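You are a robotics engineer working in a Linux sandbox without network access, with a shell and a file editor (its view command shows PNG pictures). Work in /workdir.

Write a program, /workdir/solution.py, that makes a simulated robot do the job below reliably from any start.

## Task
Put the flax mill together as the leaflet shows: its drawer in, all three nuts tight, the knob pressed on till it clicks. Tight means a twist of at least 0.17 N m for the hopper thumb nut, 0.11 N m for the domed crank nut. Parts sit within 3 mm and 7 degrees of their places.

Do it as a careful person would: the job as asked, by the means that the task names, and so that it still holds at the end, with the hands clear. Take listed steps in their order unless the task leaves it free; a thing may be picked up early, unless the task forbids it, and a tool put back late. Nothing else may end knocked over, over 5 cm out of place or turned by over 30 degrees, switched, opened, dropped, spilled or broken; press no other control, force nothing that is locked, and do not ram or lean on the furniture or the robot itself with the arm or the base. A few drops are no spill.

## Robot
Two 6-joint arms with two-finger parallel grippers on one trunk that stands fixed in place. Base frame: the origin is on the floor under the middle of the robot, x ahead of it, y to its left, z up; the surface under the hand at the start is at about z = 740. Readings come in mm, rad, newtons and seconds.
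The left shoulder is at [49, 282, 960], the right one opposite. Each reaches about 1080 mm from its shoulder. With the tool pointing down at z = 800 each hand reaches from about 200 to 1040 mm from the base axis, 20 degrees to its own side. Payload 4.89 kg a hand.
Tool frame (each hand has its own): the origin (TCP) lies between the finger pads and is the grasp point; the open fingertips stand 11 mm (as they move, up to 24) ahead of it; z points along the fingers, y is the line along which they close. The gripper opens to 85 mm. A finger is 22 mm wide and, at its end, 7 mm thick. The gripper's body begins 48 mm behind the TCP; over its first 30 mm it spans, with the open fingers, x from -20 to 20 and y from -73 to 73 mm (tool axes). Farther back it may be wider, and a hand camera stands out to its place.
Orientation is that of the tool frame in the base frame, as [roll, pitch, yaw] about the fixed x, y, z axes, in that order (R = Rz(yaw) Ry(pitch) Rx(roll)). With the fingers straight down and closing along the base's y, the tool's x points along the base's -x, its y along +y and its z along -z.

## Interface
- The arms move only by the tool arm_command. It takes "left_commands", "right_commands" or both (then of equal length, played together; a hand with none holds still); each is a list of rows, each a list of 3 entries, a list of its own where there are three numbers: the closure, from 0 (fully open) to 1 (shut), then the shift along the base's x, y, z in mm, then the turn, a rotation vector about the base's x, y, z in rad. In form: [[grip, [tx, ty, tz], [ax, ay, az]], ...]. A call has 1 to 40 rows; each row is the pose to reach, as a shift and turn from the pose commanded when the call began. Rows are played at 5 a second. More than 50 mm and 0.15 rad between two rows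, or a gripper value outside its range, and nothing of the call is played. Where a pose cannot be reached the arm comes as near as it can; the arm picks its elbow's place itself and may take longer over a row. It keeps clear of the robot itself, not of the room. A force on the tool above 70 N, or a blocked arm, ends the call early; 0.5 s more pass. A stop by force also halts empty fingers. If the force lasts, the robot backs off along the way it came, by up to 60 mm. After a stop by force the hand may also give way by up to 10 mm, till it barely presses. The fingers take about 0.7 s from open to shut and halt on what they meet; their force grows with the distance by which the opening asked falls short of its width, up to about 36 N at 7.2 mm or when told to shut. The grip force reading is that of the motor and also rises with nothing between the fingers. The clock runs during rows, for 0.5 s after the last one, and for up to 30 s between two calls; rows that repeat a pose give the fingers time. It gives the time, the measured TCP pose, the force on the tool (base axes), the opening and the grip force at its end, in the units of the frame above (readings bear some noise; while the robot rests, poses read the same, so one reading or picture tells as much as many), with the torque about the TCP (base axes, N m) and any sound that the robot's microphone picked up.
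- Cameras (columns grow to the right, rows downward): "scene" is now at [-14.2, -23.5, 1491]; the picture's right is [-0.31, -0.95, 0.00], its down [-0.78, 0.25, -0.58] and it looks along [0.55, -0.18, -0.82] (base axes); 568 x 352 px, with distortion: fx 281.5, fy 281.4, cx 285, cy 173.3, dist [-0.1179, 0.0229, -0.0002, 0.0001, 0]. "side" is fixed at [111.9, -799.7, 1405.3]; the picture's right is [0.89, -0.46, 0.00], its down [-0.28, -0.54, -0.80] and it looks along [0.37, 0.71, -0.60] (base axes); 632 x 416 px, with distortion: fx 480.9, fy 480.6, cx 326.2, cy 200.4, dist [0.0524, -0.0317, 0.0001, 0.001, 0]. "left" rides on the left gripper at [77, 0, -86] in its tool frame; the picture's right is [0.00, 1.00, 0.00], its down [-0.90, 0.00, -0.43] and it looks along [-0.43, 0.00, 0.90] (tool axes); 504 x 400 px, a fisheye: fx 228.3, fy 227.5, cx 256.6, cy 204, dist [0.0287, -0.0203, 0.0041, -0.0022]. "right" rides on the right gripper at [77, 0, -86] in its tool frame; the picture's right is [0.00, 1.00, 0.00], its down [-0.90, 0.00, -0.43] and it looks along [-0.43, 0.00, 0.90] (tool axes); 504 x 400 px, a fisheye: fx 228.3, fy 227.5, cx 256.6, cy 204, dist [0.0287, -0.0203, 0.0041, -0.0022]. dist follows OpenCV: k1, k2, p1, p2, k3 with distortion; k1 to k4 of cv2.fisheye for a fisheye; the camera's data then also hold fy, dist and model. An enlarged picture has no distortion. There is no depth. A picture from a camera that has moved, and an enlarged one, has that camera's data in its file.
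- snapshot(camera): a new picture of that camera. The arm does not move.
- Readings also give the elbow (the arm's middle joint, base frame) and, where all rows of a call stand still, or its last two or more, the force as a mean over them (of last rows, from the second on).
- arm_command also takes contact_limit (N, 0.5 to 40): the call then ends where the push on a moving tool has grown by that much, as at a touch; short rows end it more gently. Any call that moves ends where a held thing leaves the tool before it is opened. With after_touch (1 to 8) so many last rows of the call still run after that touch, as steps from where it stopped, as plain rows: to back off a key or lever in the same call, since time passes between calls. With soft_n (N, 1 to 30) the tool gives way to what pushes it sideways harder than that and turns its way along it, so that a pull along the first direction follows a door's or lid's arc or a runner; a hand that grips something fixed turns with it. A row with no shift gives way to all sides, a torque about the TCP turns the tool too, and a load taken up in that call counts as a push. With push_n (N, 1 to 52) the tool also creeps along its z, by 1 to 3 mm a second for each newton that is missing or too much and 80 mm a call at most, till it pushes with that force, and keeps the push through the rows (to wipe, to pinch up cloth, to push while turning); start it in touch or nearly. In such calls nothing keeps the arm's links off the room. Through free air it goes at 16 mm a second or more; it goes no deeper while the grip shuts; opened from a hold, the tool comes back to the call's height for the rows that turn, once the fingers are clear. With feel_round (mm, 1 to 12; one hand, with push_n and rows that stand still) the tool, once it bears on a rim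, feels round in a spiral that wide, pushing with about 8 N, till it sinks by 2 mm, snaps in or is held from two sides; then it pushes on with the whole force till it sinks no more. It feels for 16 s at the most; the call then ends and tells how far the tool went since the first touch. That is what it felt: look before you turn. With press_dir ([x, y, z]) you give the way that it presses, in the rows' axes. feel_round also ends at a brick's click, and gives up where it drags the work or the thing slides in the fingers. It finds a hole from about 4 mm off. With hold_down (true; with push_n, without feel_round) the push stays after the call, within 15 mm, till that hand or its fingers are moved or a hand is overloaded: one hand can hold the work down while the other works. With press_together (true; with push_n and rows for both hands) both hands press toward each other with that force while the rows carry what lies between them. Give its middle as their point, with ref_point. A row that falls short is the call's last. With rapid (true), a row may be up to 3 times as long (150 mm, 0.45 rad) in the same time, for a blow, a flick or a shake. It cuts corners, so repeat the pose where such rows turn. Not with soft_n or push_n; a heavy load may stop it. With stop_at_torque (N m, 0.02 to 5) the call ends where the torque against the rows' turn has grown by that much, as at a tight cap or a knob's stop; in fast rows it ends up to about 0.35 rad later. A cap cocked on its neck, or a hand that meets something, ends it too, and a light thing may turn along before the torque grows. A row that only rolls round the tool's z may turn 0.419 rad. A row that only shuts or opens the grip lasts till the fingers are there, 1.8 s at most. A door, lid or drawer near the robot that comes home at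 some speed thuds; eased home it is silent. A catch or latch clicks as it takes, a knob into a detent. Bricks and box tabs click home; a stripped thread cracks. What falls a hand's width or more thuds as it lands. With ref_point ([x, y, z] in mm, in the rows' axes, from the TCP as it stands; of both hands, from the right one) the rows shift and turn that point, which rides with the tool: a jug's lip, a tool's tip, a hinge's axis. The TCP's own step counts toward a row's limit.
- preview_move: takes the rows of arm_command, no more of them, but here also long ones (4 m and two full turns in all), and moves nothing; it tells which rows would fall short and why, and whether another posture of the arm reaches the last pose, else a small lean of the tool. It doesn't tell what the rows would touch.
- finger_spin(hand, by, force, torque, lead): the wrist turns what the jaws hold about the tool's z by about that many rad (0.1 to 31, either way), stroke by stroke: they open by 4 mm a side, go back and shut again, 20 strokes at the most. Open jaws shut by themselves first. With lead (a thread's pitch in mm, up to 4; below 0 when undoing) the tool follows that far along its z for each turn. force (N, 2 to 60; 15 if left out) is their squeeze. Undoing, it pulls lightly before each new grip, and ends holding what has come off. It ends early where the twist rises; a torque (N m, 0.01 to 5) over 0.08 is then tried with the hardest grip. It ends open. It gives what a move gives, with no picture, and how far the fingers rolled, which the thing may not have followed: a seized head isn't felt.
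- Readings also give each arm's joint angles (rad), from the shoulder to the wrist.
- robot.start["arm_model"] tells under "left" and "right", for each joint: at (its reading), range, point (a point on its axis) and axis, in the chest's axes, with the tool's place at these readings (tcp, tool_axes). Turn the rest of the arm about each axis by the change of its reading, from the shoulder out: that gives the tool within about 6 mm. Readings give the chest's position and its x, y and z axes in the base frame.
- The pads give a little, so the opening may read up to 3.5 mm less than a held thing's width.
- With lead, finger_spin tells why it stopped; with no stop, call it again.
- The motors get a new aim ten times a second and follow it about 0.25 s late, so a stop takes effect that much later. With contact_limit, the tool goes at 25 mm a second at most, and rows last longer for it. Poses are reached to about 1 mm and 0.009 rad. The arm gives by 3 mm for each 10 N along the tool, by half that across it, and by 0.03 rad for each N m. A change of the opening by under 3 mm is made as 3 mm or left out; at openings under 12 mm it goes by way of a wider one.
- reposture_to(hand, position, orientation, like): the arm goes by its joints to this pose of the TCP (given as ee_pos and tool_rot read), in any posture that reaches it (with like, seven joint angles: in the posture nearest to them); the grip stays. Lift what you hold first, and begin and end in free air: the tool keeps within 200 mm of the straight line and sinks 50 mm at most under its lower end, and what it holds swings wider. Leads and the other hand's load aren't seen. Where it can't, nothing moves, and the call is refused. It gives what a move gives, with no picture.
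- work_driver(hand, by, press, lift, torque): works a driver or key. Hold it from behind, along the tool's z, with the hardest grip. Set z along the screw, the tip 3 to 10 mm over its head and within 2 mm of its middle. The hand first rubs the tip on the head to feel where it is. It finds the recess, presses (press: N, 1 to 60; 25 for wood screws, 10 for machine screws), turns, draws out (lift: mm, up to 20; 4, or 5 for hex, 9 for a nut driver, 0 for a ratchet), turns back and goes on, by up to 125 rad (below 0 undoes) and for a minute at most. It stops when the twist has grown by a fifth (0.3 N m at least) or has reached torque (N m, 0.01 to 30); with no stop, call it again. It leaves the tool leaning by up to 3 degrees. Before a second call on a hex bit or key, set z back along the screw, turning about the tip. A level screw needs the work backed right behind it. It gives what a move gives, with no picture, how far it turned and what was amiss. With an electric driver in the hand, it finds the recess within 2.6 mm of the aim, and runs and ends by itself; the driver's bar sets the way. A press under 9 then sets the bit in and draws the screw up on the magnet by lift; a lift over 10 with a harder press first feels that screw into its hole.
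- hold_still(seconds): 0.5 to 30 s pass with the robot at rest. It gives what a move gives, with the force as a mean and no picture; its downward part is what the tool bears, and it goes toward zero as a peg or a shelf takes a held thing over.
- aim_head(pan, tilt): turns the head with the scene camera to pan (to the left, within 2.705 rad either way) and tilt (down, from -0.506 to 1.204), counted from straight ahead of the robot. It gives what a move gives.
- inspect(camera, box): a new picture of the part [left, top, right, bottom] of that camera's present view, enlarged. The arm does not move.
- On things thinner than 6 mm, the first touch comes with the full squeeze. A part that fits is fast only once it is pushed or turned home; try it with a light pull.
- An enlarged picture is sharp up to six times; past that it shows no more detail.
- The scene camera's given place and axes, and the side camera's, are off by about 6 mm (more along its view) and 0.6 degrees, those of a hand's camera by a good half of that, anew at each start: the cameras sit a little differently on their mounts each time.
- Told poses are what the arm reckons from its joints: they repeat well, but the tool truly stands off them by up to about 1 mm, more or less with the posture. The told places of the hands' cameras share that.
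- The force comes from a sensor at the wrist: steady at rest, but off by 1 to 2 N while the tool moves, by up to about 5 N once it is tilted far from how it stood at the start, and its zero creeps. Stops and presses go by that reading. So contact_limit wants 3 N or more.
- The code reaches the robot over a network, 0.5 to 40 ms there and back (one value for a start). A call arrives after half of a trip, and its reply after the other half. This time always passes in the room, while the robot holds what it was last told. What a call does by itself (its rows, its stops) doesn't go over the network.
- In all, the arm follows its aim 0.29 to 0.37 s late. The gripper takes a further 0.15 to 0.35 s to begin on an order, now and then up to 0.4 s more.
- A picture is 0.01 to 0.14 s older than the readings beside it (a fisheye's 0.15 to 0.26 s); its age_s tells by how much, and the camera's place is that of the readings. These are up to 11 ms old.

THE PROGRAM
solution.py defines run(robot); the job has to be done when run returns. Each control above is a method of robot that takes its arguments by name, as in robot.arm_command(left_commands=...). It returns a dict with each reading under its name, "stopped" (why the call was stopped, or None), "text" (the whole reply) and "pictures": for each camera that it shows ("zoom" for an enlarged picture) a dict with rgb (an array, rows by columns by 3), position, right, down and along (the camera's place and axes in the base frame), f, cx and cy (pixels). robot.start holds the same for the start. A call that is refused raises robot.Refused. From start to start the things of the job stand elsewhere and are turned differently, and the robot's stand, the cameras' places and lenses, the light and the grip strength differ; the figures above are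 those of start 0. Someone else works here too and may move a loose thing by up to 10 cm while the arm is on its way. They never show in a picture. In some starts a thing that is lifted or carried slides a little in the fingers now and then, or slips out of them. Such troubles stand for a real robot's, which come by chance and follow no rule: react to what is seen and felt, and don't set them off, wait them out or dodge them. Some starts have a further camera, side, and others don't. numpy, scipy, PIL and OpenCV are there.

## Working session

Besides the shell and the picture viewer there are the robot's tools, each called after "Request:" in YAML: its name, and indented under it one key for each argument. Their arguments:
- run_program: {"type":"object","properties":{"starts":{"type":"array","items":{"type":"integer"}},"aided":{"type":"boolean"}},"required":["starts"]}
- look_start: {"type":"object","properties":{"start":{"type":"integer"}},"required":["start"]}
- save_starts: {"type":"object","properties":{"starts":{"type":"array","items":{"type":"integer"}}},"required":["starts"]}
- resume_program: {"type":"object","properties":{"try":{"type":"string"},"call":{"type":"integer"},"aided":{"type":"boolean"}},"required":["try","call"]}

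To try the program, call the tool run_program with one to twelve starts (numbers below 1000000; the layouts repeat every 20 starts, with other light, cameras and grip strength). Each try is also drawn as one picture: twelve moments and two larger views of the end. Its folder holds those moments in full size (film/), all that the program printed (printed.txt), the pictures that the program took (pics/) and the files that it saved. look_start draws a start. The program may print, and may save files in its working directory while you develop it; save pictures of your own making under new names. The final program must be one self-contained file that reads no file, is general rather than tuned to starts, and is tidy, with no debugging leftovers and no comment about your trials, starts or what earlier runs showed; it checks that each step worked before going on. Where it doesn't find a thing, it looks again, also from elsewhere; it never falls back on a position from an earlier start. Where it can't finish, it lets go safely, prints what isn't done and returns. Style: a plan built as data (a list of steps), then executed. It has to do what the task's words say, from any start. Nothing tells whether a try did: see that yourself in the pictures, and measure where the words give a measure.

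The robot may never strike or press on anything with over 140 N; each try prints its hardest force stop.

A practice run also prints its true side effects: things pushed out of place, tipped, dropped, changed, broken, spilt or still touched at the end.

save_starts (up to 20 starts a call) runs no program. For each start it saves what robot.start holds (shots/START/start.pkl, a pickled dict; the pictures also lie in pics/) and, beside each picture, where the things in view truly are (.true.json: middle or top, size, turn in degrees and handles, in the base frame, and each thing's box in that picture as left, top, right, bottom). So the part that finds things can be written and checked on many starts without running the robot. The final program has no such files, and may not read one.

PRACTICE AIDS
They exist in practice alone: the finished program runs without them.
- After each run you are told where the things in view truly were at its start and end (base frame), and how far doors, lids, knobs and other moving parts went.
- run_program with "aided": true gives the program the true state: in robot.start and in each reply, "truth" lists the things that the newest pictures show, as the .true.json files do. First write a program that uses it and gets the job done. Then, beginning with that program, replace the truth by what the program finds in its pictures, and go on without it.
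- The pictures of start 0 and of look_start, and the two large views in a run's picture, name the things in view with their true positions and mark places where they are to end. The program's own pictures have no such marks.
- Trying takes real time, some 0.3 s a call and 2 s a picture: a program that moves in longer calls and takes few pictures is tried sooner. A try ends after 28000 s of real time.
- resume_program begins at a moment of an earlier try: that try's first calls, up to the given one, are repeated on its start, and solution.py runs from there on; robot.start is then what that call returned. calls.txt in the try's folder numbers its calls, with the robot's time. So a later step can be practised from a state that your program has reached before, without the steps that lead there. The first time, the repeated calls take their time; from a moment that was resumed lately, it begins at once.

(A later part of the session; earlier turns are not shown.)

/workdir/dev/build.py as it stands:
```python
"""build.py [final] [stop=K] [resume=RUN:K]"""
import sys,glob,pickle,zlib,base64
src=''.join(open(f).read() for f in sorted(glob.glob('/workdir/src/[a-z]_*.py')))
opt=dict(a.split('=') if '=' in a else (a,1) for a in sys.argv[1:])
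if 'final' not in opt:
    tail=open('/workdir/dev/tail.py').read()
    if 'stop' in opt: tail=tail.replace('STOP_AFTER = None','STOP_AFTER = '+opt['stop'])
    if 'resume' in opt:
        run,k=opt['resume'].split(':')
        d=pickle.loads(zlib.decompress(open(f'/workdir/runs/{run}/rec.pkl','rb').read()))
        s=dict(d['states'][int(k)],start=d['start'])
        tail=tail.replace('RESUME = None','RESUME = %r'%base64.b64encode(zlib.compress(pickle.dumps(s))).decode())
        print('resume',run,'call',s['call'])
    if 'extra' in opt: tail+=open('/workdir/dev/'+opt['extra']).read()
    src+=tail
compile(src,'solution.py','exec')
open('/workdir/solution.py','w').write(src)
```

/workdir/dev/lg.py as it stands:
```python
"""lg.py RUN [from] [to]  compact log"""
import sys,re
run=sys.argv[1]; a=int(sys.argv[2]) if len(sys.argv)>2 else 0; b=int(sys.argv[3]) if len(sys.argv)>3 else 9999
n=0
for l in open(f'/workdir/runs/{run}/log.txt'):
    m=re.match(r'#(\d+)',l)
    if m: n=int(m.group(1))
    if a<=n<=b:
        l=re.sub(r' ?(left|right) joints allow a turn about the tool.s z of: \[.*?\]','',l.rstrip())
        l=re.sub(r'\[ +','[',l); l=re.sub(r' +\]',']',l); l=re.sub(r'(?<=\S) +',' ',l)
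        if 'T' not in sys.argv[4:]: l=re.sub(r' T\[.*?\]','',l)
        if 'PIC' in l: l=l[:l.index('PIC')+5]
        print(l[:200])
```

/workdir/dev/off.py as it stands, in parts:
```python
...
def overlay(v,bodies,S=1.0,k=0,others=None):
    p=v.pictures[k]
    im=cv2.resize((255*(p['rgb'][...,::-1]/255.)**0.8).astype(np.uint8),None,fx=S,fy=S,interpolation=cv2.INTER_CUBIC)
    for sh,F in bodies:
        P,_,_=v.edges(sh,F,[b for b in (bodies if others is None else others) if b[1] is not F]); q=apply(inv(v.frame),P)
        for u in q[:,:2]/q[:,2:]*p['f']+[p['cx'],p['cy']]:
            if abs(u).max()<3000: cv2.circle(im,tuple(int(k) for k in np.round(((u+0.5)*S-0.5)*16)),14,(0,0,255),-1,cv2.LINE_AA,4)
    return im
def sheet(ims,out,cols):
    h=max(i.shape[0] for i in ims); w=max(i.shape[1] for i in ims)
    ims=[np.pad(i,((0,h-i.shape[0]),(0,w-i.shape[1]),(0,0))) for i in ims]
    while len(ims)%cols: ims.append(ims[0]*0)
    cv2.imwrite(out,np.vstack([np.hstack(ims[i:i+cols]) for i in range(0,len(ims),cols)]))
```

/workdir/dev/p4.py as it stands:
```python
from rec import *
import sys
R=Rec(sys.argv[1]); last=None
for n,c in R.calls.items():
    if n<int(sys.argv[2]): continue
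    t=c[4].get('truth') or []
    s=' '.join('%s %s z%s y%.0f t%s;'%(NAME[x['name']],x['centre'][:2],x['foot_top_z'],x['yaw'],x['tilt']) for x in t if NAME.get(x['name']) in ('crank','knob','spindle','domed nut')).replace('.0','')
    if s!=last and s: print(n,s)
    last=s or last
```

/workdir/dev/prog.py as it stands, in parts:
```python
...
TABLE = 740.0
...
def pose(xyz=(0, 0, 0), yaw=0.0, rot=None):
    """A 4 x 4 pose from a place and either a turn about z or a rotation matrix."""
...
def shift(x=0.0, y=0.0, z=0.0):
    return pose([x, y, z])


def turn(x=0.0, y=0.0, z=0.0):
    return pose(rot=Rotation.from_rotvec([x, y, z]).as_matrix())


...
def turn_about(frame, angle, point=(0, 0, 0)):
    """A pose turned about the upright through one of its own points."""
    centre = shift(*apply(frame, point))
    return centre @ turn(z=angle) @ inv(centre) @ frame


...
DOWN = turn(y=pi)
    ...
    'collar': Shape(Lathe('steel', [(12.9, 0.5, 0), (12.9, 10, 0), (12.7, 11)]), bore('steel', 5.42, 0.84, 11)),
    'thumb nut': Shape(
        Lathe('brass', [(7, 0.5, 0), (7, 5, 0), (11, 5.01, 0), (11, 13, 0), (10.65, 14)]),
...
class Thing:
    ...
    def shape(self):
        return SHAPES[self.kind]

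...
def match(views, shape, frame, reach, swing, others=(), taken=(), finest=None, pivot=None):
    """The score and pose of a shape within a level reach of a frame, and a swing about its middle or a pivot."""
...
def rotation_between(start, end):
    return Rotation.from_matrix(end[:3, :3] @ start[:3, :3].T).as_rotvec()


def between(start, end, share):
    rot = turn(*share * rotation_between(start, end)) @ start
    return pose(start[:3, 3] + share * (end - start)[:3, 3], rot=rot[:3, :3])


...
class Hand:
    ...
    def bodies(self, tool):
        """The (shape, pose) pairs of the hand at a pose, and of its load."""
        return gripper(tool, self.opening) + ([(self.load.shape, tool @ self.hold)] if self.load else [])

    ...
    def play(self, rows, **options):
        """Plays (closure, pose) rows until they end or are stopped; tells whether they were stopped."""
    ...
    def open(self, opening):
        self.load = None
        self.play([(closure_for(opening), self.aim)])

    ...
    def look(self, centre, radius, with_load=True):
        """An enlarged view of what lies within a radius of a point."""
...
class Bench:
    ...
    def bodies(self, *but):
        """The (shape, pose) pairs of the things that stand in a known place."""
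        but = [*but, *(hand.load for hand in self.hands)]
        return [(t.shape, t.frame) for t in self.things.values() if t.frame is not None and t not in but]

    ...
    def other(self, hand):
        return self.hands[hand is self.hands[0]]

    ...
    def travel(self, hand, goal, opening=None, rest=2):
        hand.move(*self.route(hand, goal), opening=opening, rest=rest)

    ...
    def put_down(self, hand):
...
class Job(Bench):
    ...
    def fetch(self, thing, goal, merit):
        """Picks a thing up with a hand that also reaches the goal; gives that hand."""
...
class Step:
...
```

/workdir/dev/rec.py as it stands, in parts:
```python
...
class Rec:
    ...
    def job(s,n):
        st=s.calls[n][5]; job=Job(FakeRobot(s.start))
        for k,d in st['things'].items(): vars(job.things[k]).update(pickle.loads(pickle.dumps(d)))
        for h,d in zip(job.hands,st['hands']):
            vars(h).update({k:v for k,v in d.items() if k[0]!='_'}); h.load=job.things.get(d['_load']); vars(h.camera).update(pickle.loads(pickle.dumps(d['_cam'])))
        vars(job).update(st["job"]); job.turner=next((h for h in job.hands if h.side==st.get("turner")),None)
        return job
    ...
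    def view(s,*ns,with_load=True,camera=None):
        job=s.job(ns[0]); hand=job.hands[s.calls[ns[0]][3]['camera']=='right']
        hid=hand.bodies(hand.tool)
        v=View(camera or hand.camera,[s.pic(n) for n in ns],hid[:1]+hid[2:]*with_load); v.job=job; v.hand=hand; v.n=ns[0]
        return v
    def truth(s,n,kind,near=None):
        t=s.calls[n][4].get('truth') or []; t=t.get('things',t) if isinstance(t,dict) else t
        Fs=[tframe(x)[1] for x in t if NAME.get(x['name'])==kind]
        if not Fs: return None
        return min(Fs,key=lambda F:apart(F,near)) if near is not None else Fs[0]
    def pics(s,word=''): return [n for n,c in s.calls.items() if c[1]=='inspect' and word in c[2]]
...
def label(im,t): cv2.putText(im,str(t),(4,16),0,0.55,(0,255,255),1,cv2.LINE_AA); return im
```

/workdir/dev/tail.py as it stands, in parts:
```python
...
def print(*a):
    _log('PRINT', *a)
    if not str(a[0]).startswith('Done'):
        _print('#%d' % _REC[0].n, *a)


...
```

View /workdir/pics/s4.png

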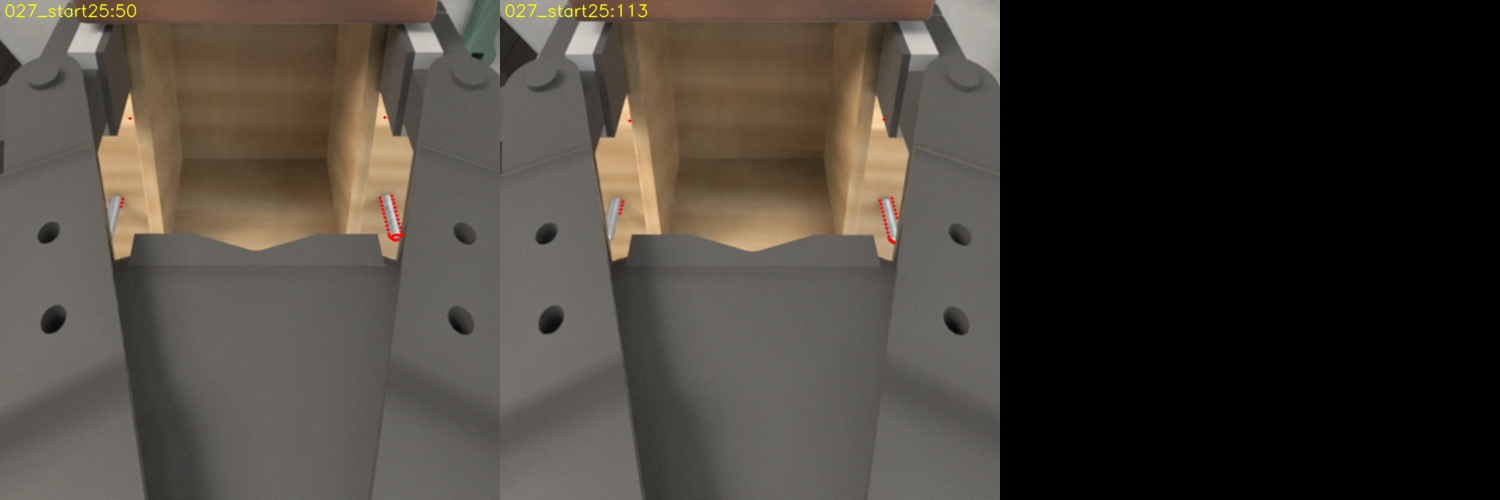

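```bash
cd /workdir; F='^ *\(leaflet\|hopper\|cover\|ring\|spindle\|collar\|bush\|thumb\|knob\|domed\|crank\)'; python3 dev/lg.py 027_start24 62 112 | grep -v 'overlook' | grep -v "$F" | grep -v PIC; echo; python3 dev/lg.py 027_start19 60 69 | grep -v PIC
```

```text
#62 t118 inspect_host>travel L17 [480.5 -17.8 891.9] y-83 o56.0 F[0.2 0. -0.8]
      match body 0.36 moved [-1.1 6.1 0.]
   = sight_mill body [497.9 -175. 740.] y-177.7 t0.0 ERR [-1.1 7. 0.] y-4.7 tt0
   = inspect_host body [498. -175. 740.] y-177.7 t0.0 ERR [-1. 7. 0.] y-4.7 tt0
#64 t120 L5 [493.1 -40.1 828.] y-87 o56.0 F[0.1 0.1 0.1]
#65 t123 L3 [493.1 -37.9 782.5] y-88 o56.0 F[0.5 -0.4 -0.3] contact=5
   = sight_load slid [0.1 36.6] drawer [492.9 -23.4 752.4] y-177.9 t0.1 ERR [-0. 0.7 0.4] y0.1 tt0 HOLD [-18.1 0.2 8.5]
#67 t125 L5 [493.7 -50.5 782.5] y-88 o56.0 F[-0.1 -0.4 -0.8] contact=6 STOP 4 (left): TOUCH
#68 t126 L3 [490.9 -38.3 783.] y-87 o56.0 F[0.3 -0.7 -0.8]
   = sight_load slid [0.1 35.6] drawer [490.1 -24. 752.9] y-177.4 t0.4 ERR [-0.3 0.1 -0.1] y-0.4 tt0 HOLD [-17.8 0.3 8.9]
#70 t130 L5 [494.4 -101.2 784.1] y-87 o56.0 F[0.5 0. -2.3] contact=6
#71 t131 release>open L1 [494.4 -101.3 784.1] y-87 o70.0 F[0.3 -0.3 -0.2]
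PRINT Done: start the drawer in its slot.
STEP 2 push the drawer home
#72 t133 push_drawer_home>travel L6 [492. -40.9 878.2] y-87 o70.0 F[0.1 -0.5 0.1]
#73 t135 push_drawer_home>open L1 [492.1 -40.9 878.2] y-87 o0.0 F[-0.2 -0.7 0.1]
#74 t136 push_drawer_home L2 [492.3 -40.9 812.9] y-88 o0.0 F[0.1 -0.2 0.3]
#75 t137 push_drawer_home L1 [492.4 -40.8 788.] y-88 o0.0 F[0.3 -0.2 0.4] contact=5
#76 t140 push_drawer_home L1 [494. -86.8 788.] y-88 o0.0 F[0.4 0. -0.1] contact=5
#77 t142 push_drawer_home L8 [493.7 -55.9 886.8] y-88 o0.0 F[-0.2 -0.4 -0.3]
#78 t144 push_drawer_home>open L1 [493.7 -55.9 886.8] y-88 o60.0 F[-0.1 -0.7 -0.4]
      match mill 0.29 moved [1.7 -8.4 0.]
   = sight_mill body [499.5 -183.6 740.] y-175.3 t0.0 ERR [-0.5 1.4 0.] y-0.3 tt0
      match drawer 0.36 moved [-0.8 7.5 0.]
PRINT Trying to push the drawer home: the drawer is not home yet.
#80 t145 start_afresh>let_go L1 [493.7 -55.9 886.8] y-88 o60.0 F[0. -0.8 -0.5] contact=30
#81 t146 start_afresh>let_go R1 [399.7 -500.3 1090.] y0 o37.6 F[0.6 0.1 -0.2] contact=30
   = find_mill True MB 223
   = look_round
        body [499.5 -184.6 740.] y-175.3 t0.0 ERR [-0.5 0.4 0.] y-0.3 tt0
        drawer [494.5 -125.3 752.] y-175.3 t0.0 ERR [-0.3 0.8 -0.] y0.7 tt0
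STEP 2 push the drawer home
#102 t167 cpu5 push_drawer_home>nearest_hand>park>travel L10 [399.6 499.3 1089.9] y0 o85.2 F[-0.1 -0.2 0.3]
#103 t170 push_drawer_home>travel R11 [490.8 -79.7 872.5] y-85 o84.8 F[0.3 -0.3 0.5]
#104 t172 push_drawer_home>open R1 [490.8 -79.8 872.5] y-85 o0.0 F[0.5 -0.2 0.4]
#105 t173 push_drawer_home R2 [490.3 -79.8 813.1] y-85 o0.0 F[0.3 -0.2 0.4]
#106 t174 push_drawer_home R1 [491. -79.3 788.5] y-85 o0.0 F[0.3 0.3 0.2] contact=5
#107 t176 push_drawer_home R1 [492.4 -94.6 788.9] y-85 o0.0 F[0.8 0.8 0.1] contact=5 STOP 1 (right): TOUCH
#108 t178 push_drawer_home R8 [489. -66.2 886.1] y-85 o0.0 F[0.7 0.2 -0.4]
#109 t180 push_drawer_home>open R1 [489.1 -66.2 886.2] y-85 o59.6 F[0.8 0.3 -0.7]
      match mill 0.43 moved [0. -1.2 0.]
   = sight_mill body [499.6 -185.8 740.] y-175.1 t0.0 ERR [-0.4 -0.8 0.] y-0.1 tt0
      match drawer 0.38 moved [0. 0. 0.]
PRINT Done: push the drawer home.
STEP 3 seat the burr ring
#112 t184 pick>travel R15 [291. 40.7 880.4] y15 o56.8 F[0.8 0.1 0.2]

#60 t111 L5 [372.8 258.5 782.6] y-96 o55.9 F[3.3 1.5 -0.5] contact=6
#61 t112 release>open L1 [371.8 258.4 782.6] y-96 o69.9 F[0.3 0.3 0.]
PRINT Done: start the drawer in its slot.
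STEP 2 push the drawer home
#62 t114 push_drawer_home>travel L7 [378.7 317.1 878.5] y-96 o69.9 F[0.8 -0.3 0.4]
#63 t116 push_drawer_home>open L1 [378.7 317.2 878.6] y-96 o0.0 F[0. -0.2 0.1]
#64 t117 push_drawer_home L2 [378.6 317.3 813.3] y-96 o0.0 F[0. 0.3 0.5]
#65 t119 push_drawer_home L1 [378.7 317.1 788.5] y-96 o0.0 F[0.5 0.1 0.9] contact=5
#66 t121 push_drawer_home L1 [373.7 271.3 788.3] y-96 o0.0 F[0.1 0.7 0.3] contact=5
#67 t123 push_drawer_home L8 [377. 301.6 886.4] y-96 o0.0 F[0.1 0. -0.3]
#68 t125 push_drawer_home>open L1 [377.1 301.6 886.4] y-96 o60.7 F[0.4 0.1 -0.5]
      match mill 0.32 moved [-0.1 -3.6 0.]
   = sight_mill body [365.2 179.3 740.] y173.3 t0.0 ERR [1.2 0.3 -0.] y0.3 tt0
      match drawer 0.30 moved [0. 4.2 0.]
PRINT Trying to push the drawer home: the drawer is not home yet.
```

```bash
cd /workdir; F='^ *\(leaflet\|hopper\|cover\|drawer\|spindle\|collar\|bush\|thumb\|knob\|domed\|crank\)'; python3 dev/lg.py 027_start25 135 181 | grep -v 'overlook' | grep -v "$F" | grep -v PIC | cut -c1-170; echo; python3 dev/lg.py 027_start19 408 441 | grep -v PIC | cut -c1-150
```

```text
#136 t272 move_aside>put_down>travel L20 [319.9 275.7 784.3] y-90 o55.1 F[0.1 -0.5 -1.5]
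#137 t274 move_aside>put_down L1 [319.9 276. 767.4] y-90 o55.1 F[0.3 -0.3 -1.8] contact=4 STOP 1 (left): TOUCH
#138 t276 move_aside>put_down>release>open L1 [320.9 275.9 768.7] y-90 o69.5 F[-0.1 -0.7 -0.6]
#139 t277 move_aside>put_down L3 [320.3 275.9 880.9] y-90 o69.5 F[-0.1 0.7 -0.3]
#141 t279 pick>travel L6 [325.1 261. 878.9] y-75 o56.2 F[0.1 -0.5 0.2]
      match ring 0.40 moved [0.5 -0.3 0.]
   = sight True ring [319.9 279.3 740.] y-60.1 t0.0 ERR [-1.1 0.3 0.] y28.9 tt0
#144 t283 pick>travel L10 [319.5 279.9 789.8] y-75 o56.2 F[-0.1 0. -0.3]
      match ring 0.36 moved [0. -0.3 0.]
   = sight True ring [319.6 279.1 740.] y-50.5 t0.0 ERR [-1.4 0.1 -0.] y38.5 tt0
#146 t285 pick>grab L4 [319.4 279.8 776.1] y-80 o56.2 F[0.4 -0.8 -0.2] contact=5
#147 t287 pick>grab>open L1 [319.3 279.8 776.3] y-80 o43.7 F[-0.9 -0.1 -0.4]
      match ring 0.35 moved [-0.8 -0.5 0.]
   = pick True score 0.35 ring [319. 278.7 740.] y-47.6 t0.0 ERR [-1. -0.3 0.] y41.4 tt0 HOLD [-0.9 0.5 25.3]
#149 t291 inspect_host>travel L17 [355.6 -78.1 897.7] y-64 o43.7 F[0.1 0.5 -0.8]
      match mill 0.42 moved [0.1 0.5 0.]
   = sight_mill body [299.9 -67.5 740.] y149.3 t0.0 ERR [-1.1 0.5 0.] y-0.7 tt0
   = inspect_host body [299.8 -67.4 740.] y149.5 t0.0 ERR [-1.2 0.6 0.] y-0.5 tt0
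#151 t294 lower L7 [300. -66.8 865.3] y-64 o43.7 F[-0.2 -0.1 -1.8]
   = sight_load slid [0.2 28.9] ring [300.3 -67.3 829.] y-30.8 t0.2 ERR [-0.7 0.7 -0.] y41.2 tt0 HOLD [-1.5 0.3 25.3]
#153 t296 lower L4 [300.6 -67.2 856.1] y-63 o43.7 F[0.5 -0.4 0.4] contact=5 STOP 4 (left): TOUCH
#154 t297 lower L4 [298.5 -66.7 857.9] y-60 o43.7 F[0.2 -0.5 -1.8]
#155 t298 lower L1 [298.9 -67.1 855.9] y-60 o43.7 F[1. -0.9 0.4] contact=5 STOP 1 (left): TOUCH
#156 t300 lower L4 [299.9 -67.1 857.7] y-67 o43.7 F[0. -0.2 -1.1]
#157 t301 lower L1 [300.1 -67.5 855.6] y-67 o43.7 F[0.5 -0.8 0.1] contact=5 STOP 1 (left): TOUCH
#158 t318 lower L3 [300.8 -65.2 854.2] y-66 o42.6 F[-1.6 -0.2 4.8] push_n=6 feel_ro=3 the left tool went since the first touch: [0.8, 1.9, -1.5]
#159 t319 lower>rise L1 [300.9 -65.3 854.] y-66 o42.6 F[0.3 0. -0.6] contact=5 STOP 1 (left): TOUCH
#160 t321 inspect_host>travel L7 [355.3 -77. 897.6] y-64 o42.6 F[0.6 0.2 -0.5]
      match mill 0.42 moved [-0.6 0. 0.]
   = sight_mill body [299.5 -67.2 740.] y149.4 t0.0 ERR [-1.5 0.8 0.] y-0.6 tt0
   = inspect_host body [299.4 -67.2 740.] y149.5 t0.0 ERR [-1.6 0.8 0.] y-0.5 tt0
#162 t324 lower L7 [299.1 -66.2 865.4] y-64 o42.6 F[-0.1 0.1 -1.6]
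   = sight_load slid [3.6 35.8] ring [298.4 -65.4 832.5] y-30.7 t0.3 ERR [-1.6 0.6 1.5] y33.3 tt0 HOLD [-0.3 0.7 22.4]
#164 t327 lower L4 [300.5 -68. 853.8] y-64 o42.6 F[0.1 -0.3 0.] contact=5 STOP 4 (left): TOUCH
#165 t329 lower L4 [300.1 -67.7 855.7] y-59 o42.6 F[-0.1 -0.2 -1.5]
#166 t330 lower L1 [300.2 -68.2 853.6] y-59 o42.6 F[-0.4 0.1 1.] contact=5 STOP 1 (left): TOUCH
#167 t331 lower L4 [300.1 -67.8 855.6] y-68 o42.6 F[0.5 0.2 -2.1]
#168 t332 lower L1 [300.4 -68.1 853.5] y-67 o42.6 F[0.5 0.1 0.1] contact=5 STOP 1 (left): TOUCH
#169 t350 lower L3 [304.5 -63.3 853.2] y-66 o42.6 F[-3.3 -0.4 5.1] push_n=6 feel_ro=3 the left tool went since the first touch: [4.6, 4.0, -0.2]
#170 t350 lower>rise L1 [304.5 -63.5 853.1] y-66 o42.6 F[-0.2 -0.8 1.5] contact=5 STOP 1 (left): TOUCH
#171 t353 inspect_host>travel L7 [357. -78.1 894.7] y-64 o42.6 F[-0.2 -0.4 -1.5]
      match mill 0.42 moved [0. 0. 0.]
   = sight_mill body [299.6 -67.1 740.] y149.4 t0.0 ERR [-1.4 0.9 0.] y-0.6 tt0
   = inspect_host body [299.6 -67.1 740.] y149.6 t0.0 ERR [-1.4 0.9 -0.] y-0.4 tt0
#173 t356 lower L7 [300.8 -67.1 861.6] y-64 o42.6 F[0.5 0.7 -1.1]
   = sight_load slid [0.2 35.2] ring [299.8 -66.1 828.6] y-30.6 t0.4 ERR [-1.2 0.9 0.6] y33.4 tt1 HOLD [-0.2 0.3 22.6]
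#175 t357 lower L4 [301.4 -67.1 853.4] y-64 o42.6 F[0.4 0.2 -0.7] contact=5 STOP 4 (left): TOUCH
#176 t359 lower L4 [299.9 -68.3 855.4] y-59 o42.6 F[1. -0.9 -1.]
#177 t360 lower L1 [300.2 -68.7 853.4] y-59 o42.6 F[0.8 0.4 0.2] contact=5 STOP 1 (left): TOUCH
#178 t362 lower L5 [300.2 -67.7 855.7] y-67 o42.6 F[0.5 -0.4 -1.4]
#179 t362 lower L1 [300. -67.7 853.3] y-67 o42.6 F[-0.1 0.8 0.5] contact=5 STOP 1 (left): TOUCH
#180 t380 lower L3 [297.2 -70.5 853.1] y-66 o42.6 F[2.7 -0.3 4.5] push_n=6 feel_ro=3 the left tool went since the first touch: [-2.9, -2.8, 0.0]
#181 t381 lower>rise L1 [297.3 -70.5 853.] y-66 o42.6 F[0.9 -0.6 0.5] contact=5 STOP 1 (left): TOUCH
PRINT Trying to seat the burr ring: the ring does not go down to its place.

#408 t880 pick>grab L4 [518.4 48.4 778.] y-15 o41.4 F[0.6 0.6 0.5] contact=5
#409 t882 pick>grab>open L1 [518.4 48.4 778.] y-15 o27.8 F[0.3 0.9 0.6]
      match knob 0.52 moved [-0.4 1.2 0.]
   = pick True score 0.53 knob [518.2 49.3 740.] y-15.2 t0.0 ERR [-0.8 1.3 0.] y0.0 tt0 HOLD [-0.8 -0.3 22.]
#411 t886 inspect_host>travel L18 [305.6 58.8 971.1] y-24 o27.8 F[0.9 0.8 -0.2]
      match mill 0.25 moved [1.1 1.1 0.]
   = sight_mill body [364.2 181.4 740.] y171.0 t0.0 ERR [1.2 1.4 -0.] y0.0 tt0
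      match crank 0.30 moved [-0.5 -0.3 0.]
   = inspect_host crank [363.7 180.9 893.2] y-123.5 t3.6 ERR [1. 2.7 5.2] y0.5 tt3
#414 t891 lower L7 [323.1 119.2 960.9] y-24 o27.8 F[0.5 0. 0.4]
   = sight_load slid [0.1 51.9] knob [322.8 119.9 923.2] y-24.3 t0.1 ERR [-0.2 0.9 0.2] y0.0 tt0 HOLD [-0.1 -0.3 21.9]
#416 t893 lower L4 [323.6 118.8 944.6] y-24 o27.8 F[0.6 0.8 -0.5] contact=5 STOP 4 (left): TOUCH
#417 t911 lower L3 [320.5 115. 928.2] y-24 o28.1 F[2.7 3.2 5.5] push_n=6 feel_ro=3 the left tool went since the first touch: [-2.9, -3.2, -6.5]
#418 t912 lower>rise L1 [319.9 115.3 931.3] y-24 o28.1 F[2.1 3.5 -0.1] contact=5
PRINT Done: set the knob on its pin.
STEP 17 swing the crank to where the leaflet shows it
#419 t917 swing_crank L12 [289.4 191.2 934.4] y-23 o28.1 F[-0.1 -0.6 0.1] contact=10
#420 t918 swing_crank>release>open L1 [289.4 191.2 934.4] y-23 o38.5 F[0.1 -0.3 0.1]
PRINT Done: swing the crank to where the leaflet shows it.
STEP 18 press the knob till it clicks
#421 t920 press_knob>press_on>travel L4 [289.8 190.8 971.1] y-23 o38.5 F[0.7 0.4 -0.6]
#422 t921 press_knob>press_on>open L1 [289.7 190.8 971.1] y-23 o0.0 F[0.6 0.1 -0.5]
#423 t922 press_knob>press_on L1 [289.8 191.5 952.1] y-23 o0.0 F[0.5 0.5 0.] contact=3 STOP 1 (left): TOUCH
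#424 t923 press_knob>press_on>rise L1 [290. 191.5 951.4] y-23 o0.0 F[0.1 0.4 0.7] contact=30
#425 t924 press_knob>press_on>rise L1 [290.1 191.5 950.2] y-23 o0.0 F[-0.1 0.4 2.8] contact=30
#426 t925 press_knob>press_on>rise L1 [290.1 191.2 949.8] y-23 o0.0 F[-1. 0.3 4.8] contact=30
#427 t926 press_knob>press_on>rise L1 [290.3 191.1 948.9] y-23 o0.0 F[-1.2 0.4 5.9] contact=30
#428 t927 press_knob>press_on>rise L1 [290.6 190.9 948.1] y-23 o0.0 F[-1.8 1.1 8.7] contact=30
#429 t928 press_knob>press_on>rise L1 [290.4 190.9 947.5] y-23 o0.0 F[-2.8 0.9 10.8] contact=30
#430 t929 press_knob>press_on>rise L1 [290.3 191.1 946.7] y-23 o0.0 F[-3.5 0.6 13.] contact=30
#431 t930 press_knob>press_on>rise L1 [289.6 190.7 945.9] y-23 o0.0 F[-4.3 1.1 14.5] contact=30
#432 t930 press_knob>press_on>rise L1 [289.8 191.2 945.3] y-23 o0.0 F[-7.1 1.6 18.4] contact=30
#433 t931 press_knob>press_on>rise L1 [289.5 191. 944.8] y-23 o0.0 F[-8.7 1.7 21.1] contact=30
#434 t932 press_knob>press_on>rise L1 [289.3 190.7 944.4] y-23 o0.0 F[-9.3 2. 23.9] contact=30
#435 t933 press_knob>press_on>rise L1 [289.1 191.2 943.9] y-23 o0.0 F[-9.4 1.8 26.5] contact=30
#436 t934 press_knob>press_on>rise L1 [288.8 190.7 943.3] y-23 o0.0 F[-10.6 2.6 29.6] contact=30
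#437 t935 press_knob>press_on>rise L1 [288.8 191.1 943.] y-23 o0.0 F[-13.3 2.1 33.3] contact=30
#438 t936 press_knob>press_on>rise L1 [288.6 190.8 942.7] y-23 o0.0 F[-14.2 3.5 36.2] contact=30
#439 t941 press_knob>press_on L22 [290. 191.8 952.] y-23 o0.0 F[0.1 0.3 -0.3]
PRINT Trying to press the knob till it clicks: the knob did not click.
#440 t942 start_afresh>let_go L1 [289.8 191.7 969.9] y-23 o0.0 F[0.1 0.5 -0.7] contact=30
#441 t943 start_afresh>let_go R1 [399.1 -500.1 1089.2] y-0 o36.6 F[0.1 0. 0.] contact=30
```

```bash
cd /workdir; python3 dev/lg.py 027_start19 460 482 | grep -v PIC | grep -v '^    ' | cut -c1-150; python3 dev/p4.py 027_start19 410 | head -12; grep -h -A6 'STEP 16' runs/027_start*/log.txt >/dev/null; for s in 9 20 21 22 24 25 26 28 30; do awk '/STEP 16/,/STEP 17/' runs/027_start$s/log.txt | grep ' lower' | grep -v PIC | sed 's/ T\[[^]]*\]//; s/  */ /g' | cut -c1-140; done
```

```text
   = find_mill True MB 275
   = look_round
STEP 18 press the knob till it clicks
#462 t968 cpu9 press_knob>press_on>nearest_hand>park>travel R10 [400. -499.5 1090.9] y0 o85.1 F[0.3 -0.3 0.]
#463 t970 press_knob>press_on>travel L9 [290.8 190.6 970.9] y0 o85.1 F[0.6 0.4 -0.1]
#464 t972 press_knob>press_on>open L1 [290.9 190.4 970.9] y0 o0.0 F[0.4 0.5 0.2]
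#465 t974 press_knob>press_on L1 [290.7 190. 949.9] y0 o0.0 F[-0.2 0.4 1.8] contact=3 STOP 1 (left): TOUCH
#466 t975 press_knob>press_on>rise L1 [290.7 189.9 949.4] y0 o0.0 F[-0.8 0.8 3.8] contact=30
#467 t976 press_knob>press_on>rise L1 [290.7 189.9 948.7] y0 o0.0 F[-0.8 0.5 4.8] contact=30
#468 t976 press_knob>press_on>rise L1 [290.7 189.7 947.9] y0 o0.0 F[-1.3 0.8 6.1] contact=30
#469 t977 press_knob>press_on>rise L1 [290.6 189.5 947.] y0 o0.0 F[-1.6 0.9 8.7] contact=30
#470 t978 press_knob>press_on>rise L1 [290.7 189.7 946.3] y0 o0.0 F[-2.9 0.9 10.9] contact=30
#471 t979 press_knob>press_on>rise L1 [290.5 189.4 945.8] y0 o0.0 F[-3.4 0.8 12.8] contact=30
#472 t980 press_knob>press_on>rise L1 [290.1 189.5 945.] y0 o0.0 F[-4. 0.9 15.3] contact=30
#473 t981 press_knob>press_on>rise L1 [290.2 189.3 944.6] y0 o0.0 F[-7.3 1.6 18.9] contact=30
#474 t982 press_knob>press_on>rise L1 [290. 190. 944.] y0 o0.0 F[-7.8 1.5 21.1] contact=30
#475 t982 press_knob>press_on>rise L1 [289.9 189.6 943.6] y0 o0.0 F[-8.6 2.5 24.4] contact=30
#476 t983 press_knob>press_on>rise L1 [289.5 189.1 943.1] y0 o0.0 F[-9.6 2.9 27.4] contact=30
#477 t984 press_knob>press_on>rise L1 [288.9 189.8 942.2] y0 o0.0 F[-11.3 2.3 29.8] contact=30 heard: snap
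#478 t989 press_knob>press_on L22 [290.5 189.5 953.8] y0 o0.0 F[0.6 0.4 -0.2]
PRINT Done: press the knob till it clicks.
STEP 19 level the crank
#479 t992 level_crank>press_on>travel L8 [363.8 179.5 959.4] y0 o0.0 F[0.3 0.4 0.8]
#480 t992 level_crank>press_on>open L1 [363.6 179.5 959.4] y0 o0.0 F[0.6 0.4 0.6]
#481 t994 level_crank>press_on L1 [365.1 179.1 944.] y0 o0.0 F[0.9 0.4 1.9] contact=3 STOP 1 (left): TOUCH
#482 t995 level_crank>press_on>rise L1 [364.7 179.1 944.] y0 o0.0 F[0.2 0.6 3.] contact=30
410 spindle [363, 180] z[808, 912] y-130 t0; crank [343, 149] z[888, 918] y-124 t3; domed nut [363, 179] z[902, 920] y-109 t0; knob [519, 48] z[740, 773] y-99 t0;
411 spindle [363, 180] z[808, 912] y-130 t0; crank [343, 149] z[888, 918] y-124 t3; domed nut [363, 179] z[902, 920] y-109 t0; knob [306, 59] z[933, 966] y-108 t0;
414 spindle [363, 180] z[808, 912] y-130 t0; crank [343, 149] z[888, 918] y-124 t3; domed nut [363, 179] z[902, 920] y-109 t0; knob [323, 119] z[923, 956] y-108 t0;
416 spindle [363, 180] z[808, 912] y-125 t0; crank [343, 149] z[888, 918] y-123 t3; domed nut [363, 179] z[902, 920] y-104 t0; knob [324, 119] z[907, 939] y-108 t0;
417 spindle [362, 179] z[809, 914] y-122 t2; crank [341, 147] z[880, 920] y-122 t10; domed nut [361, 178] z[903, 922] y-102 t2; knob [322, 116] z[890, 926] y-107 t6;
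418 spindle [362, 179] z[809, 914] y-123 t2; crank [341, 147] z[883, 920] y-123 t8; domed nut [361, 178] z[903, 922] y-102 t2; knob [321, 116] z[893, 929] y-107 t5;
419 spindle [363, 179] z[808, 913] y170 t1; crank [326, 185] z[886, 919] y170 t5; domed nut [363, 179] z[903, 921] y-170 t1; knob [291, 191] z[896, 932] y-106 t5;
420 spindle [363, 179] z[808, 913] y170 t1; crank [326, 185] z[886, 919] y170 t5; domed nut [362, 179] z[903, 921] y-170 t1; knob [290, 191] z[896, 931] y-106 t5;
423 spindle [363, 180] z[809, 914] y170 t1; crank [325, 185] z[883, 920] y170 t7; domed nut [362, 179] z[903, 921] y-169 t1; knob [289, 191] z[894, 929] y-106 t4;
424 spindle [363, 180] z[809, 914] y170 t1; crank [325, 185] z[883, 920] y170 t8; domed nut [362, 179] z[903, 921] y-169 t1; knob [288, 191] z[892, 929] y-106 t7;
425 spindle [363, 180] z[809, 914] y171 t1; crank [325, 185] z[882, 920] y171 t9; domed nut [362, 179] z[903, 921] y-169 t1; knob [288, 191] z[891, 928] y-106 t7;
426 spindle [363, 180] z[809, 914] y171 t1; crank [325, 185] z[881, 920] y171 t9; domed nut [361, 180] z[903, 922] y-169 t1; knob [288, 191] z[891, 927] y-106 t7;
#427 t975 lower L7 [644.7 34.3 961.1] y-162 o27.6 F[0.1 0.3 0.3] 
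#429 t977 lower L4 [645.2 34.2 935.9] y-162 o27.6 F[0.7 0.8 2.4] contact=5 
#417 t985 lower R6 [535.2 -54.2 960.5] y37 o27.6 F[0. 0.9 1.1] 
#419 t987 lower R4 [535.3 -54.2 935.3] y36 o27.6 F[0.4 1.2 2.1] contact=5 
#473 t944 lower R6 [461.4 129.7 961.3] y61 o27.5 F[-0.2 -0.4 -0.3] 
#475 t946 lower R4 [461.4 129.7 935.2] y61 o27.5 F[-0.4 -0.6 0.5] contact=5 
#658 t1468 lower L7 [495.2 13. 961.4] y-42 o28.1 F[ 1.4 2.5 -0.1] 
#660 t1470 lower L4 [495.5 13.1 943.4] y-42 o28.1 F[ 1.3 2. -1.1] contact=5 STOP 4 (left): TOUCH
#661 t1488 lower L3 [493. 17.2 927.4] y-43 o28.1 F[2. 1.1 5.1] push_n=6 feel_ro=3 the left tool went since the first touch: [-2.1, 3.8, -6.1
#662 t1489 lower>rise L1 [493.4 16.7 931.8] y-43 o28.1 F[ 3.2 -0.4 -0.8] contact=5 STOP 1 (left): TOUCH
#354 t774 lower R6 [ 464.4 -119.6 961.1] y21 o28.0 F[ 0.6 -0.6 0. ] 
#356 t776 lower R4 [ 464.5 -119.4 936. ] y21 o28.0 F[ 0.7 -0.6 1.9] contact=5 STOP 4 (right): TOUCH
#528 t1134 lower R7 [276.8 0.3 961.1] y60 o28.1 F[ 0.6 0. -0.5] 
#530 t1137 lower R4 [276.6 0.9 935.2] y60 o28.1 F[-0.5 0. 2.1] contact=5 
#339 t771 lower R6 [490.1 -29. 960.5] y41 o27.9 F[-0.3 0.3 1. ] 
#341 t774 lower R4 [490. -28.9 935.2] y41 o27.9 F[-1. 0.4 2.7] contact=5 
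#486 t1061 lower R6 [435.5 17.3 961.4] y166 o28.0 F[ 0.1 -0.2 -0.1] 
#488 t1063 lower R4 [435.7 17. 934.9] y166 o28.0 F[ 1.1 -1.2 2. ] contact=5 
#372 t836 lower L7 [497.9 16.5 961.1] y-36 o27.1 F[ 0. -0.4 0.5] 
#374 t839 lower L4 [496.3 16.4 941.2] y-36 o27.1 F[ 0.4 -0.3 0.5] contact=5 
```

```bash
cd /workdir/dev; cat > s5.py <<'EOF'
from rec import *
import sys
kind=sys.argv[1]
ims=[]
for a in sys.argv[2:]:
    run,n=a.split(':'); n=int(n)
    r=Rec(run); v=r.view(n); job=v.job
    T=r.truth(n,kind); t=job.things[kind]
    sc=[]
    for y in np.arange(0,pi,pi/12):
        sc.append(match([v],t.shape,turn_about(T,y),3,0,job.bodies(t))[0])
    print(a,np.round(sc,2))
    im=overlay(v,[(t.shape,match([v],t.shape,T,3,0,job.bodies(t))[1])],others=job.bodies(t))
    raw=overlay(v,[])
    ims+=[label(cv2.resize(raw,(380,380),interpolation=cv2.INTER_AREA),a),cv2.resize(im,(380,380),interpolation=cv2.INTER_AREA)]
sheet(ims,'/workdir/pics/s5.png',4)
EOF
python3 s5.py ring 027_start25:142 027_start25:145 027_start25:148 027_start25:130
```

```text
027_start25:142 [0.43 0.38 0.39 0.38 0.36 0.36 0.37 0.38 0.37 0.38 0.37 0.38]
027_start25:145 [0.42 0.37 0.36 0.36 0.36 0.38 0.37 0.37 0.37 0.38 0.37 0.37]
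027_start25:148 [0.4  0.41 0.4  0.35 0.35 0.34 0.34 0.35 0.34 0.33 0.34 0.36]
027_start25:130 [0.43 0.39 0.39 0.38 0.39 0.37 0.35 0.37 0.36 0.37 0.39 0.39]
```

View /workdir/pics/s5.png

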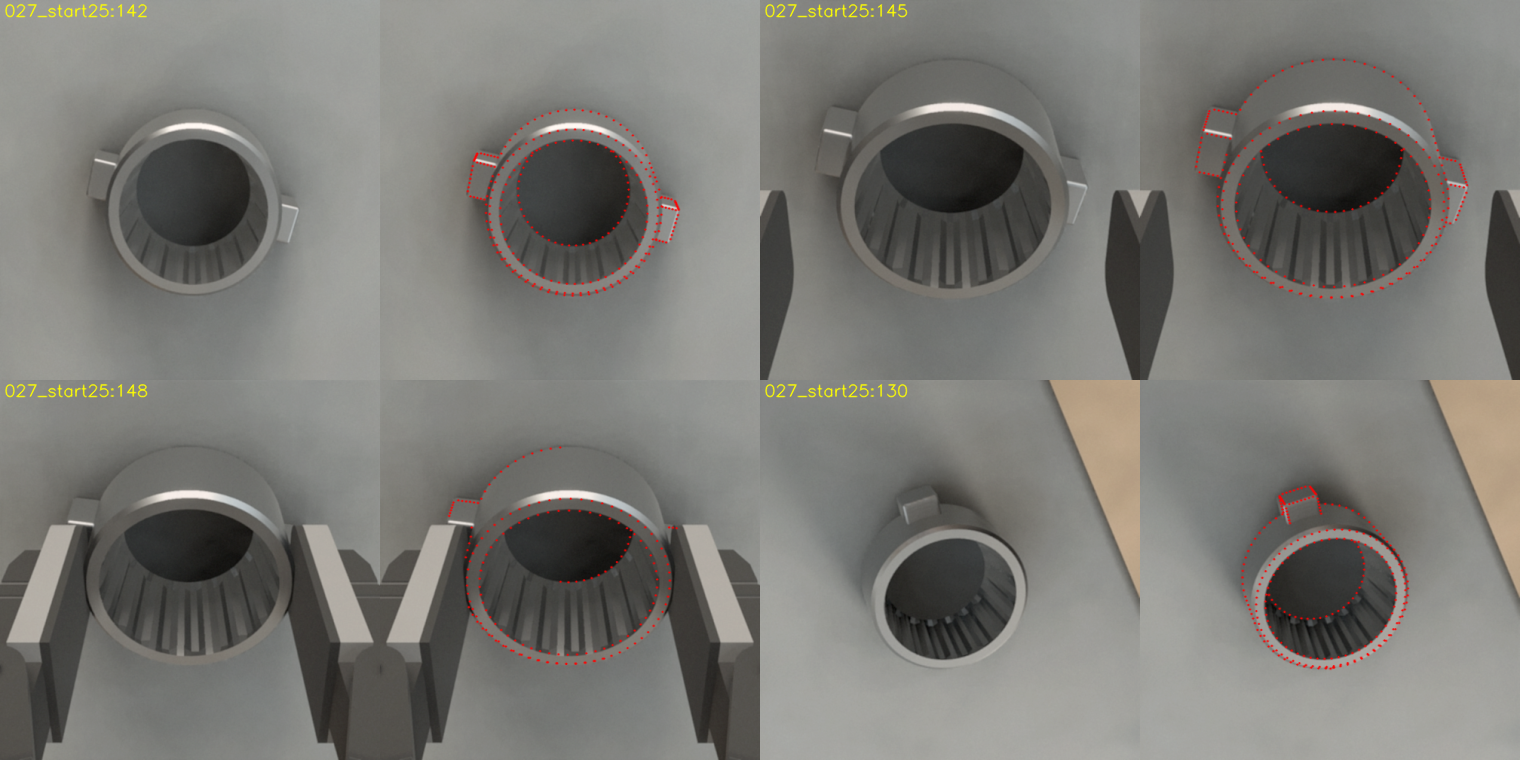

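```bash
cd /workdir; for s in 9 19 20 21 22 24 25 26 28 30; do echo -n "$s "; grep -B1 'heard: snap' runs/027_start$s/log.txt | sed 's/ T\[[^]]*\]//; s/  */ /g; s/.*\(F\[[^]]*\]\).*/\1/' | tr '\n' ' '; grep -o 'heard: .*' runs/027_start$s/log.txt | sort | uniq -c | tr '\n' ' '; echo; done; cat runs/027_start19/printed.txt | tail -5; ls runs/027_start19
```

```text
9 F[ 0.7 -6.3 19.1] F[ 0.3 -7.9 20. ]       1 heard: snap 
19 F[-9.6 2.9 27.4] F[-11.3 2.3 29.8]       1 heard: snap 
20 F[-1.5 6.5 17.5] F[-2.5 8.8 19.9]       1 heard: snap 
21 F[ 4.5 -3. 13.6] F[ 8. -3.6 15.4]       1 heard: snap 
22 F[ 0.3 -2.1 13.1] F[ 0.7 -4.8 14. ]       1 heard: snap       1 heard: thud | STOP 19 (right): the held thing left the tool; the commanded pose is now the measured one 
24 F[-4.2 0.1 16.1] F[-6. -0.9 18. ]       1 heard: snap 
25 F[-7.2 4.4 23.6] F[-9.6 5.3 26.4]       1 heard: snap 
26 F[ 3. 1.5 21.2] F[ 4.9 1.7 22.8]       1 heard: snap 
28 F[ 0. -9.6 22.6] F[ 0.4 -10.8 24. ]       1 heard: snap 
30 F[ 1.9 2.5 13.6] F[ 3.4 3.6 15.2]       1 heard: snap 
#69 Trying to push the drawer home: the drawer is not home yet.
#144 Trying to put the hopper on: the hopper has left the fingers.
#439 Trying to press the knob till it clicks: the knob did not click.
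last step 20 calls 487 clock 1006.6 MB 275
calls.txt
film
film.png
log.txt
pics
printed.txt
rec.pkl
solution.py
```

```bash
cd /workdir/dev; cat > x_show.py <<'EOF'

def _go(hand, goal):
    n = int(max(norm((goal - hand.aim)[:3, 3]) / 45, norm(rotation_between(hand.aim, goal)) / 0.14)) + 1
    a = hand.aim
    hand.play([(hand.closure, between(a, goal, (k + 1) / n)) for k in range(n)] + [(hand.closure, goal)] * 2)


def show(job, name):
    thing = job.things[name]
    hand = job.fetch(thing, thing.middle, lambda hand, hold: 0)
    eye = job.other(hand)
    up = lambda h, y: pose([480, y * h.sign, 1080]) @ DOWN
    flat = lambda h, y: pose([480, y * h.sign, 1080]) @ turn(x=-h.sign * 1.5) @ DOWN
    job.travel(hand, up(hand, 200))
    eye.open(85)
    _go(hand, flat(hand, 60))
    _go(eye, flat(eye, 230))
    for y, z in ((60, 0), (40, -70), (20, 40)):
        _go(eye, shift(z=z) @ flat(eye, y) if name != 'hopper' else shift(z=z) @ flat(eye, y + 20))
        eye.look(thing.middle, max(thing.shape.radius, thing.shape.high[2] * 0.5) + 8)
    _go(eye, flat(eye, 230))
    _go(eye, pose([400, 500 * eye.sign, TABLE + 350]) @ DOWN)
    _go(hand, up(hand, 200))
    job.put_down(hand)


_step = PLAN[0]
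PLAN = [_step] + [Step('show ' + n, show, (n,)) for n in ('domed nut', 'thumb nut', 'bush', 'knob', 'collar', 'cover', 'ring', 'spindle', 'crank', 'hopper')]
EOF
cd ..; python3 dev/build.py extra=x_show.py
```

```text
(no output)
```

Request:
run_program:
  starts: [7]
  aided: true

```text
start 7: the program ran to its end; ended at 508 s after 309 calls; force stops 0; side effects: none; picture: runs/028_start7/film.png
truly, at the start (base frame, mm): mill body middle [514.0, -50.0, 789.0], turned 95.0 degrees; burr ring middle [260.0, 188.0, 751.0], turned 162.0 degrees; burr spindle middle [369.0, 39.0, 792.0], turned -159.0 degrees; mill hopper middle [425.0, 181.0, 766.0], turned -99.0 degrees; flanged bush middle [363.0, -255.0, 751.0], turned -13.0 degrees; hopper cover middle [451.0, -302.0, 744.0], turned 7.0 degrees; spacer collar middle [254.0, -192.0, 745.0], turned 88.0 degrees; mill crank middle [548.0, 210.0, 752.0], turned -48.0 degrees; meal drawer middle [273.0, 366.0, 761.0], turned -175.0 degrees; hopper thumb nut middle [371.0, -151.0, 747.0], turned -29.0 degrees; hopper thumb nut middle [520.0, 137.0, 747.0], turned -15.0 degrees; domed crank nut middle [477.0, -176.0, 749.0], turned 35.0 degrees; crank knob middle [344.0, -17.0, 756.0], turned -156.0 degrees; leaflet middle [743.0, 64.0, 873.0], turned -91.0 degrees
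truly, at the end (base frame, mm): mill body middle [514.0, -50.0, 789.0], turned 95.0 degrees; burr ring middle [479.0, 321.0, 751.0], turned -75.0 degrees; burr spindle middle [479.0, 101.0, 792.0], turned -135.0 degrees; mill hopper middle [401.0, 200.0, 766.0], turned -90.0 degrees; flanged bush middle [419.0, -219.0, 751.0], turned -103.0 degrees; hopper cover middle [440.0, -299.0, 744.0], turned -85.0 degrees; spacer collar middle [519.0, -300.0, 745.0], turned 73.0 degrees; mill crank middle [541.0, 218.0, 752.0], turned -90.0 degrees; meal drawer middle [273.0, 366.0, 761.0], turned -175.0 degrees; hopper thumb nut middle [520.0, -239.0, 747.0], turned -149.0 degrees; hopper thumb nut middle [520.0, 137.0, 747.0], turned -15.0 degrees; domed crank nut middle [480.0, -201.0, 749.0], turned 51.0 degrees; crank knob middle [560.0, -201.0, 756.0], turned 83.0 degrees; leaflet middle [743.0, 64.0, 873.0], turned -91.0 degrees
last step 10 calls 309 clock 507.6 MB 211
```

```bash
cd /workdir/dev; cat > s6.py <<'EOF'
from rec import *
import sys
r=Rec('028_start7')
ns=[n for n in r.pics() if r.calls[n][2].endswith('show')]
ims=[]
for i,n in enumerate(ns):
    if i%3==2: continue
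    v=r.view(n); job=v.job; t=job.other(v.hand).load
    im=overlay(v,[])
    ims.append(label(cv2.resize(im,(300,300),interpolation=cv2.INTER_AREA),'%d %s'%(n,t.kind)))
sheet(ims,'/workdir/pics/s6.png',5)
EOF
python3 s6.py
```

```text
(no output)
```

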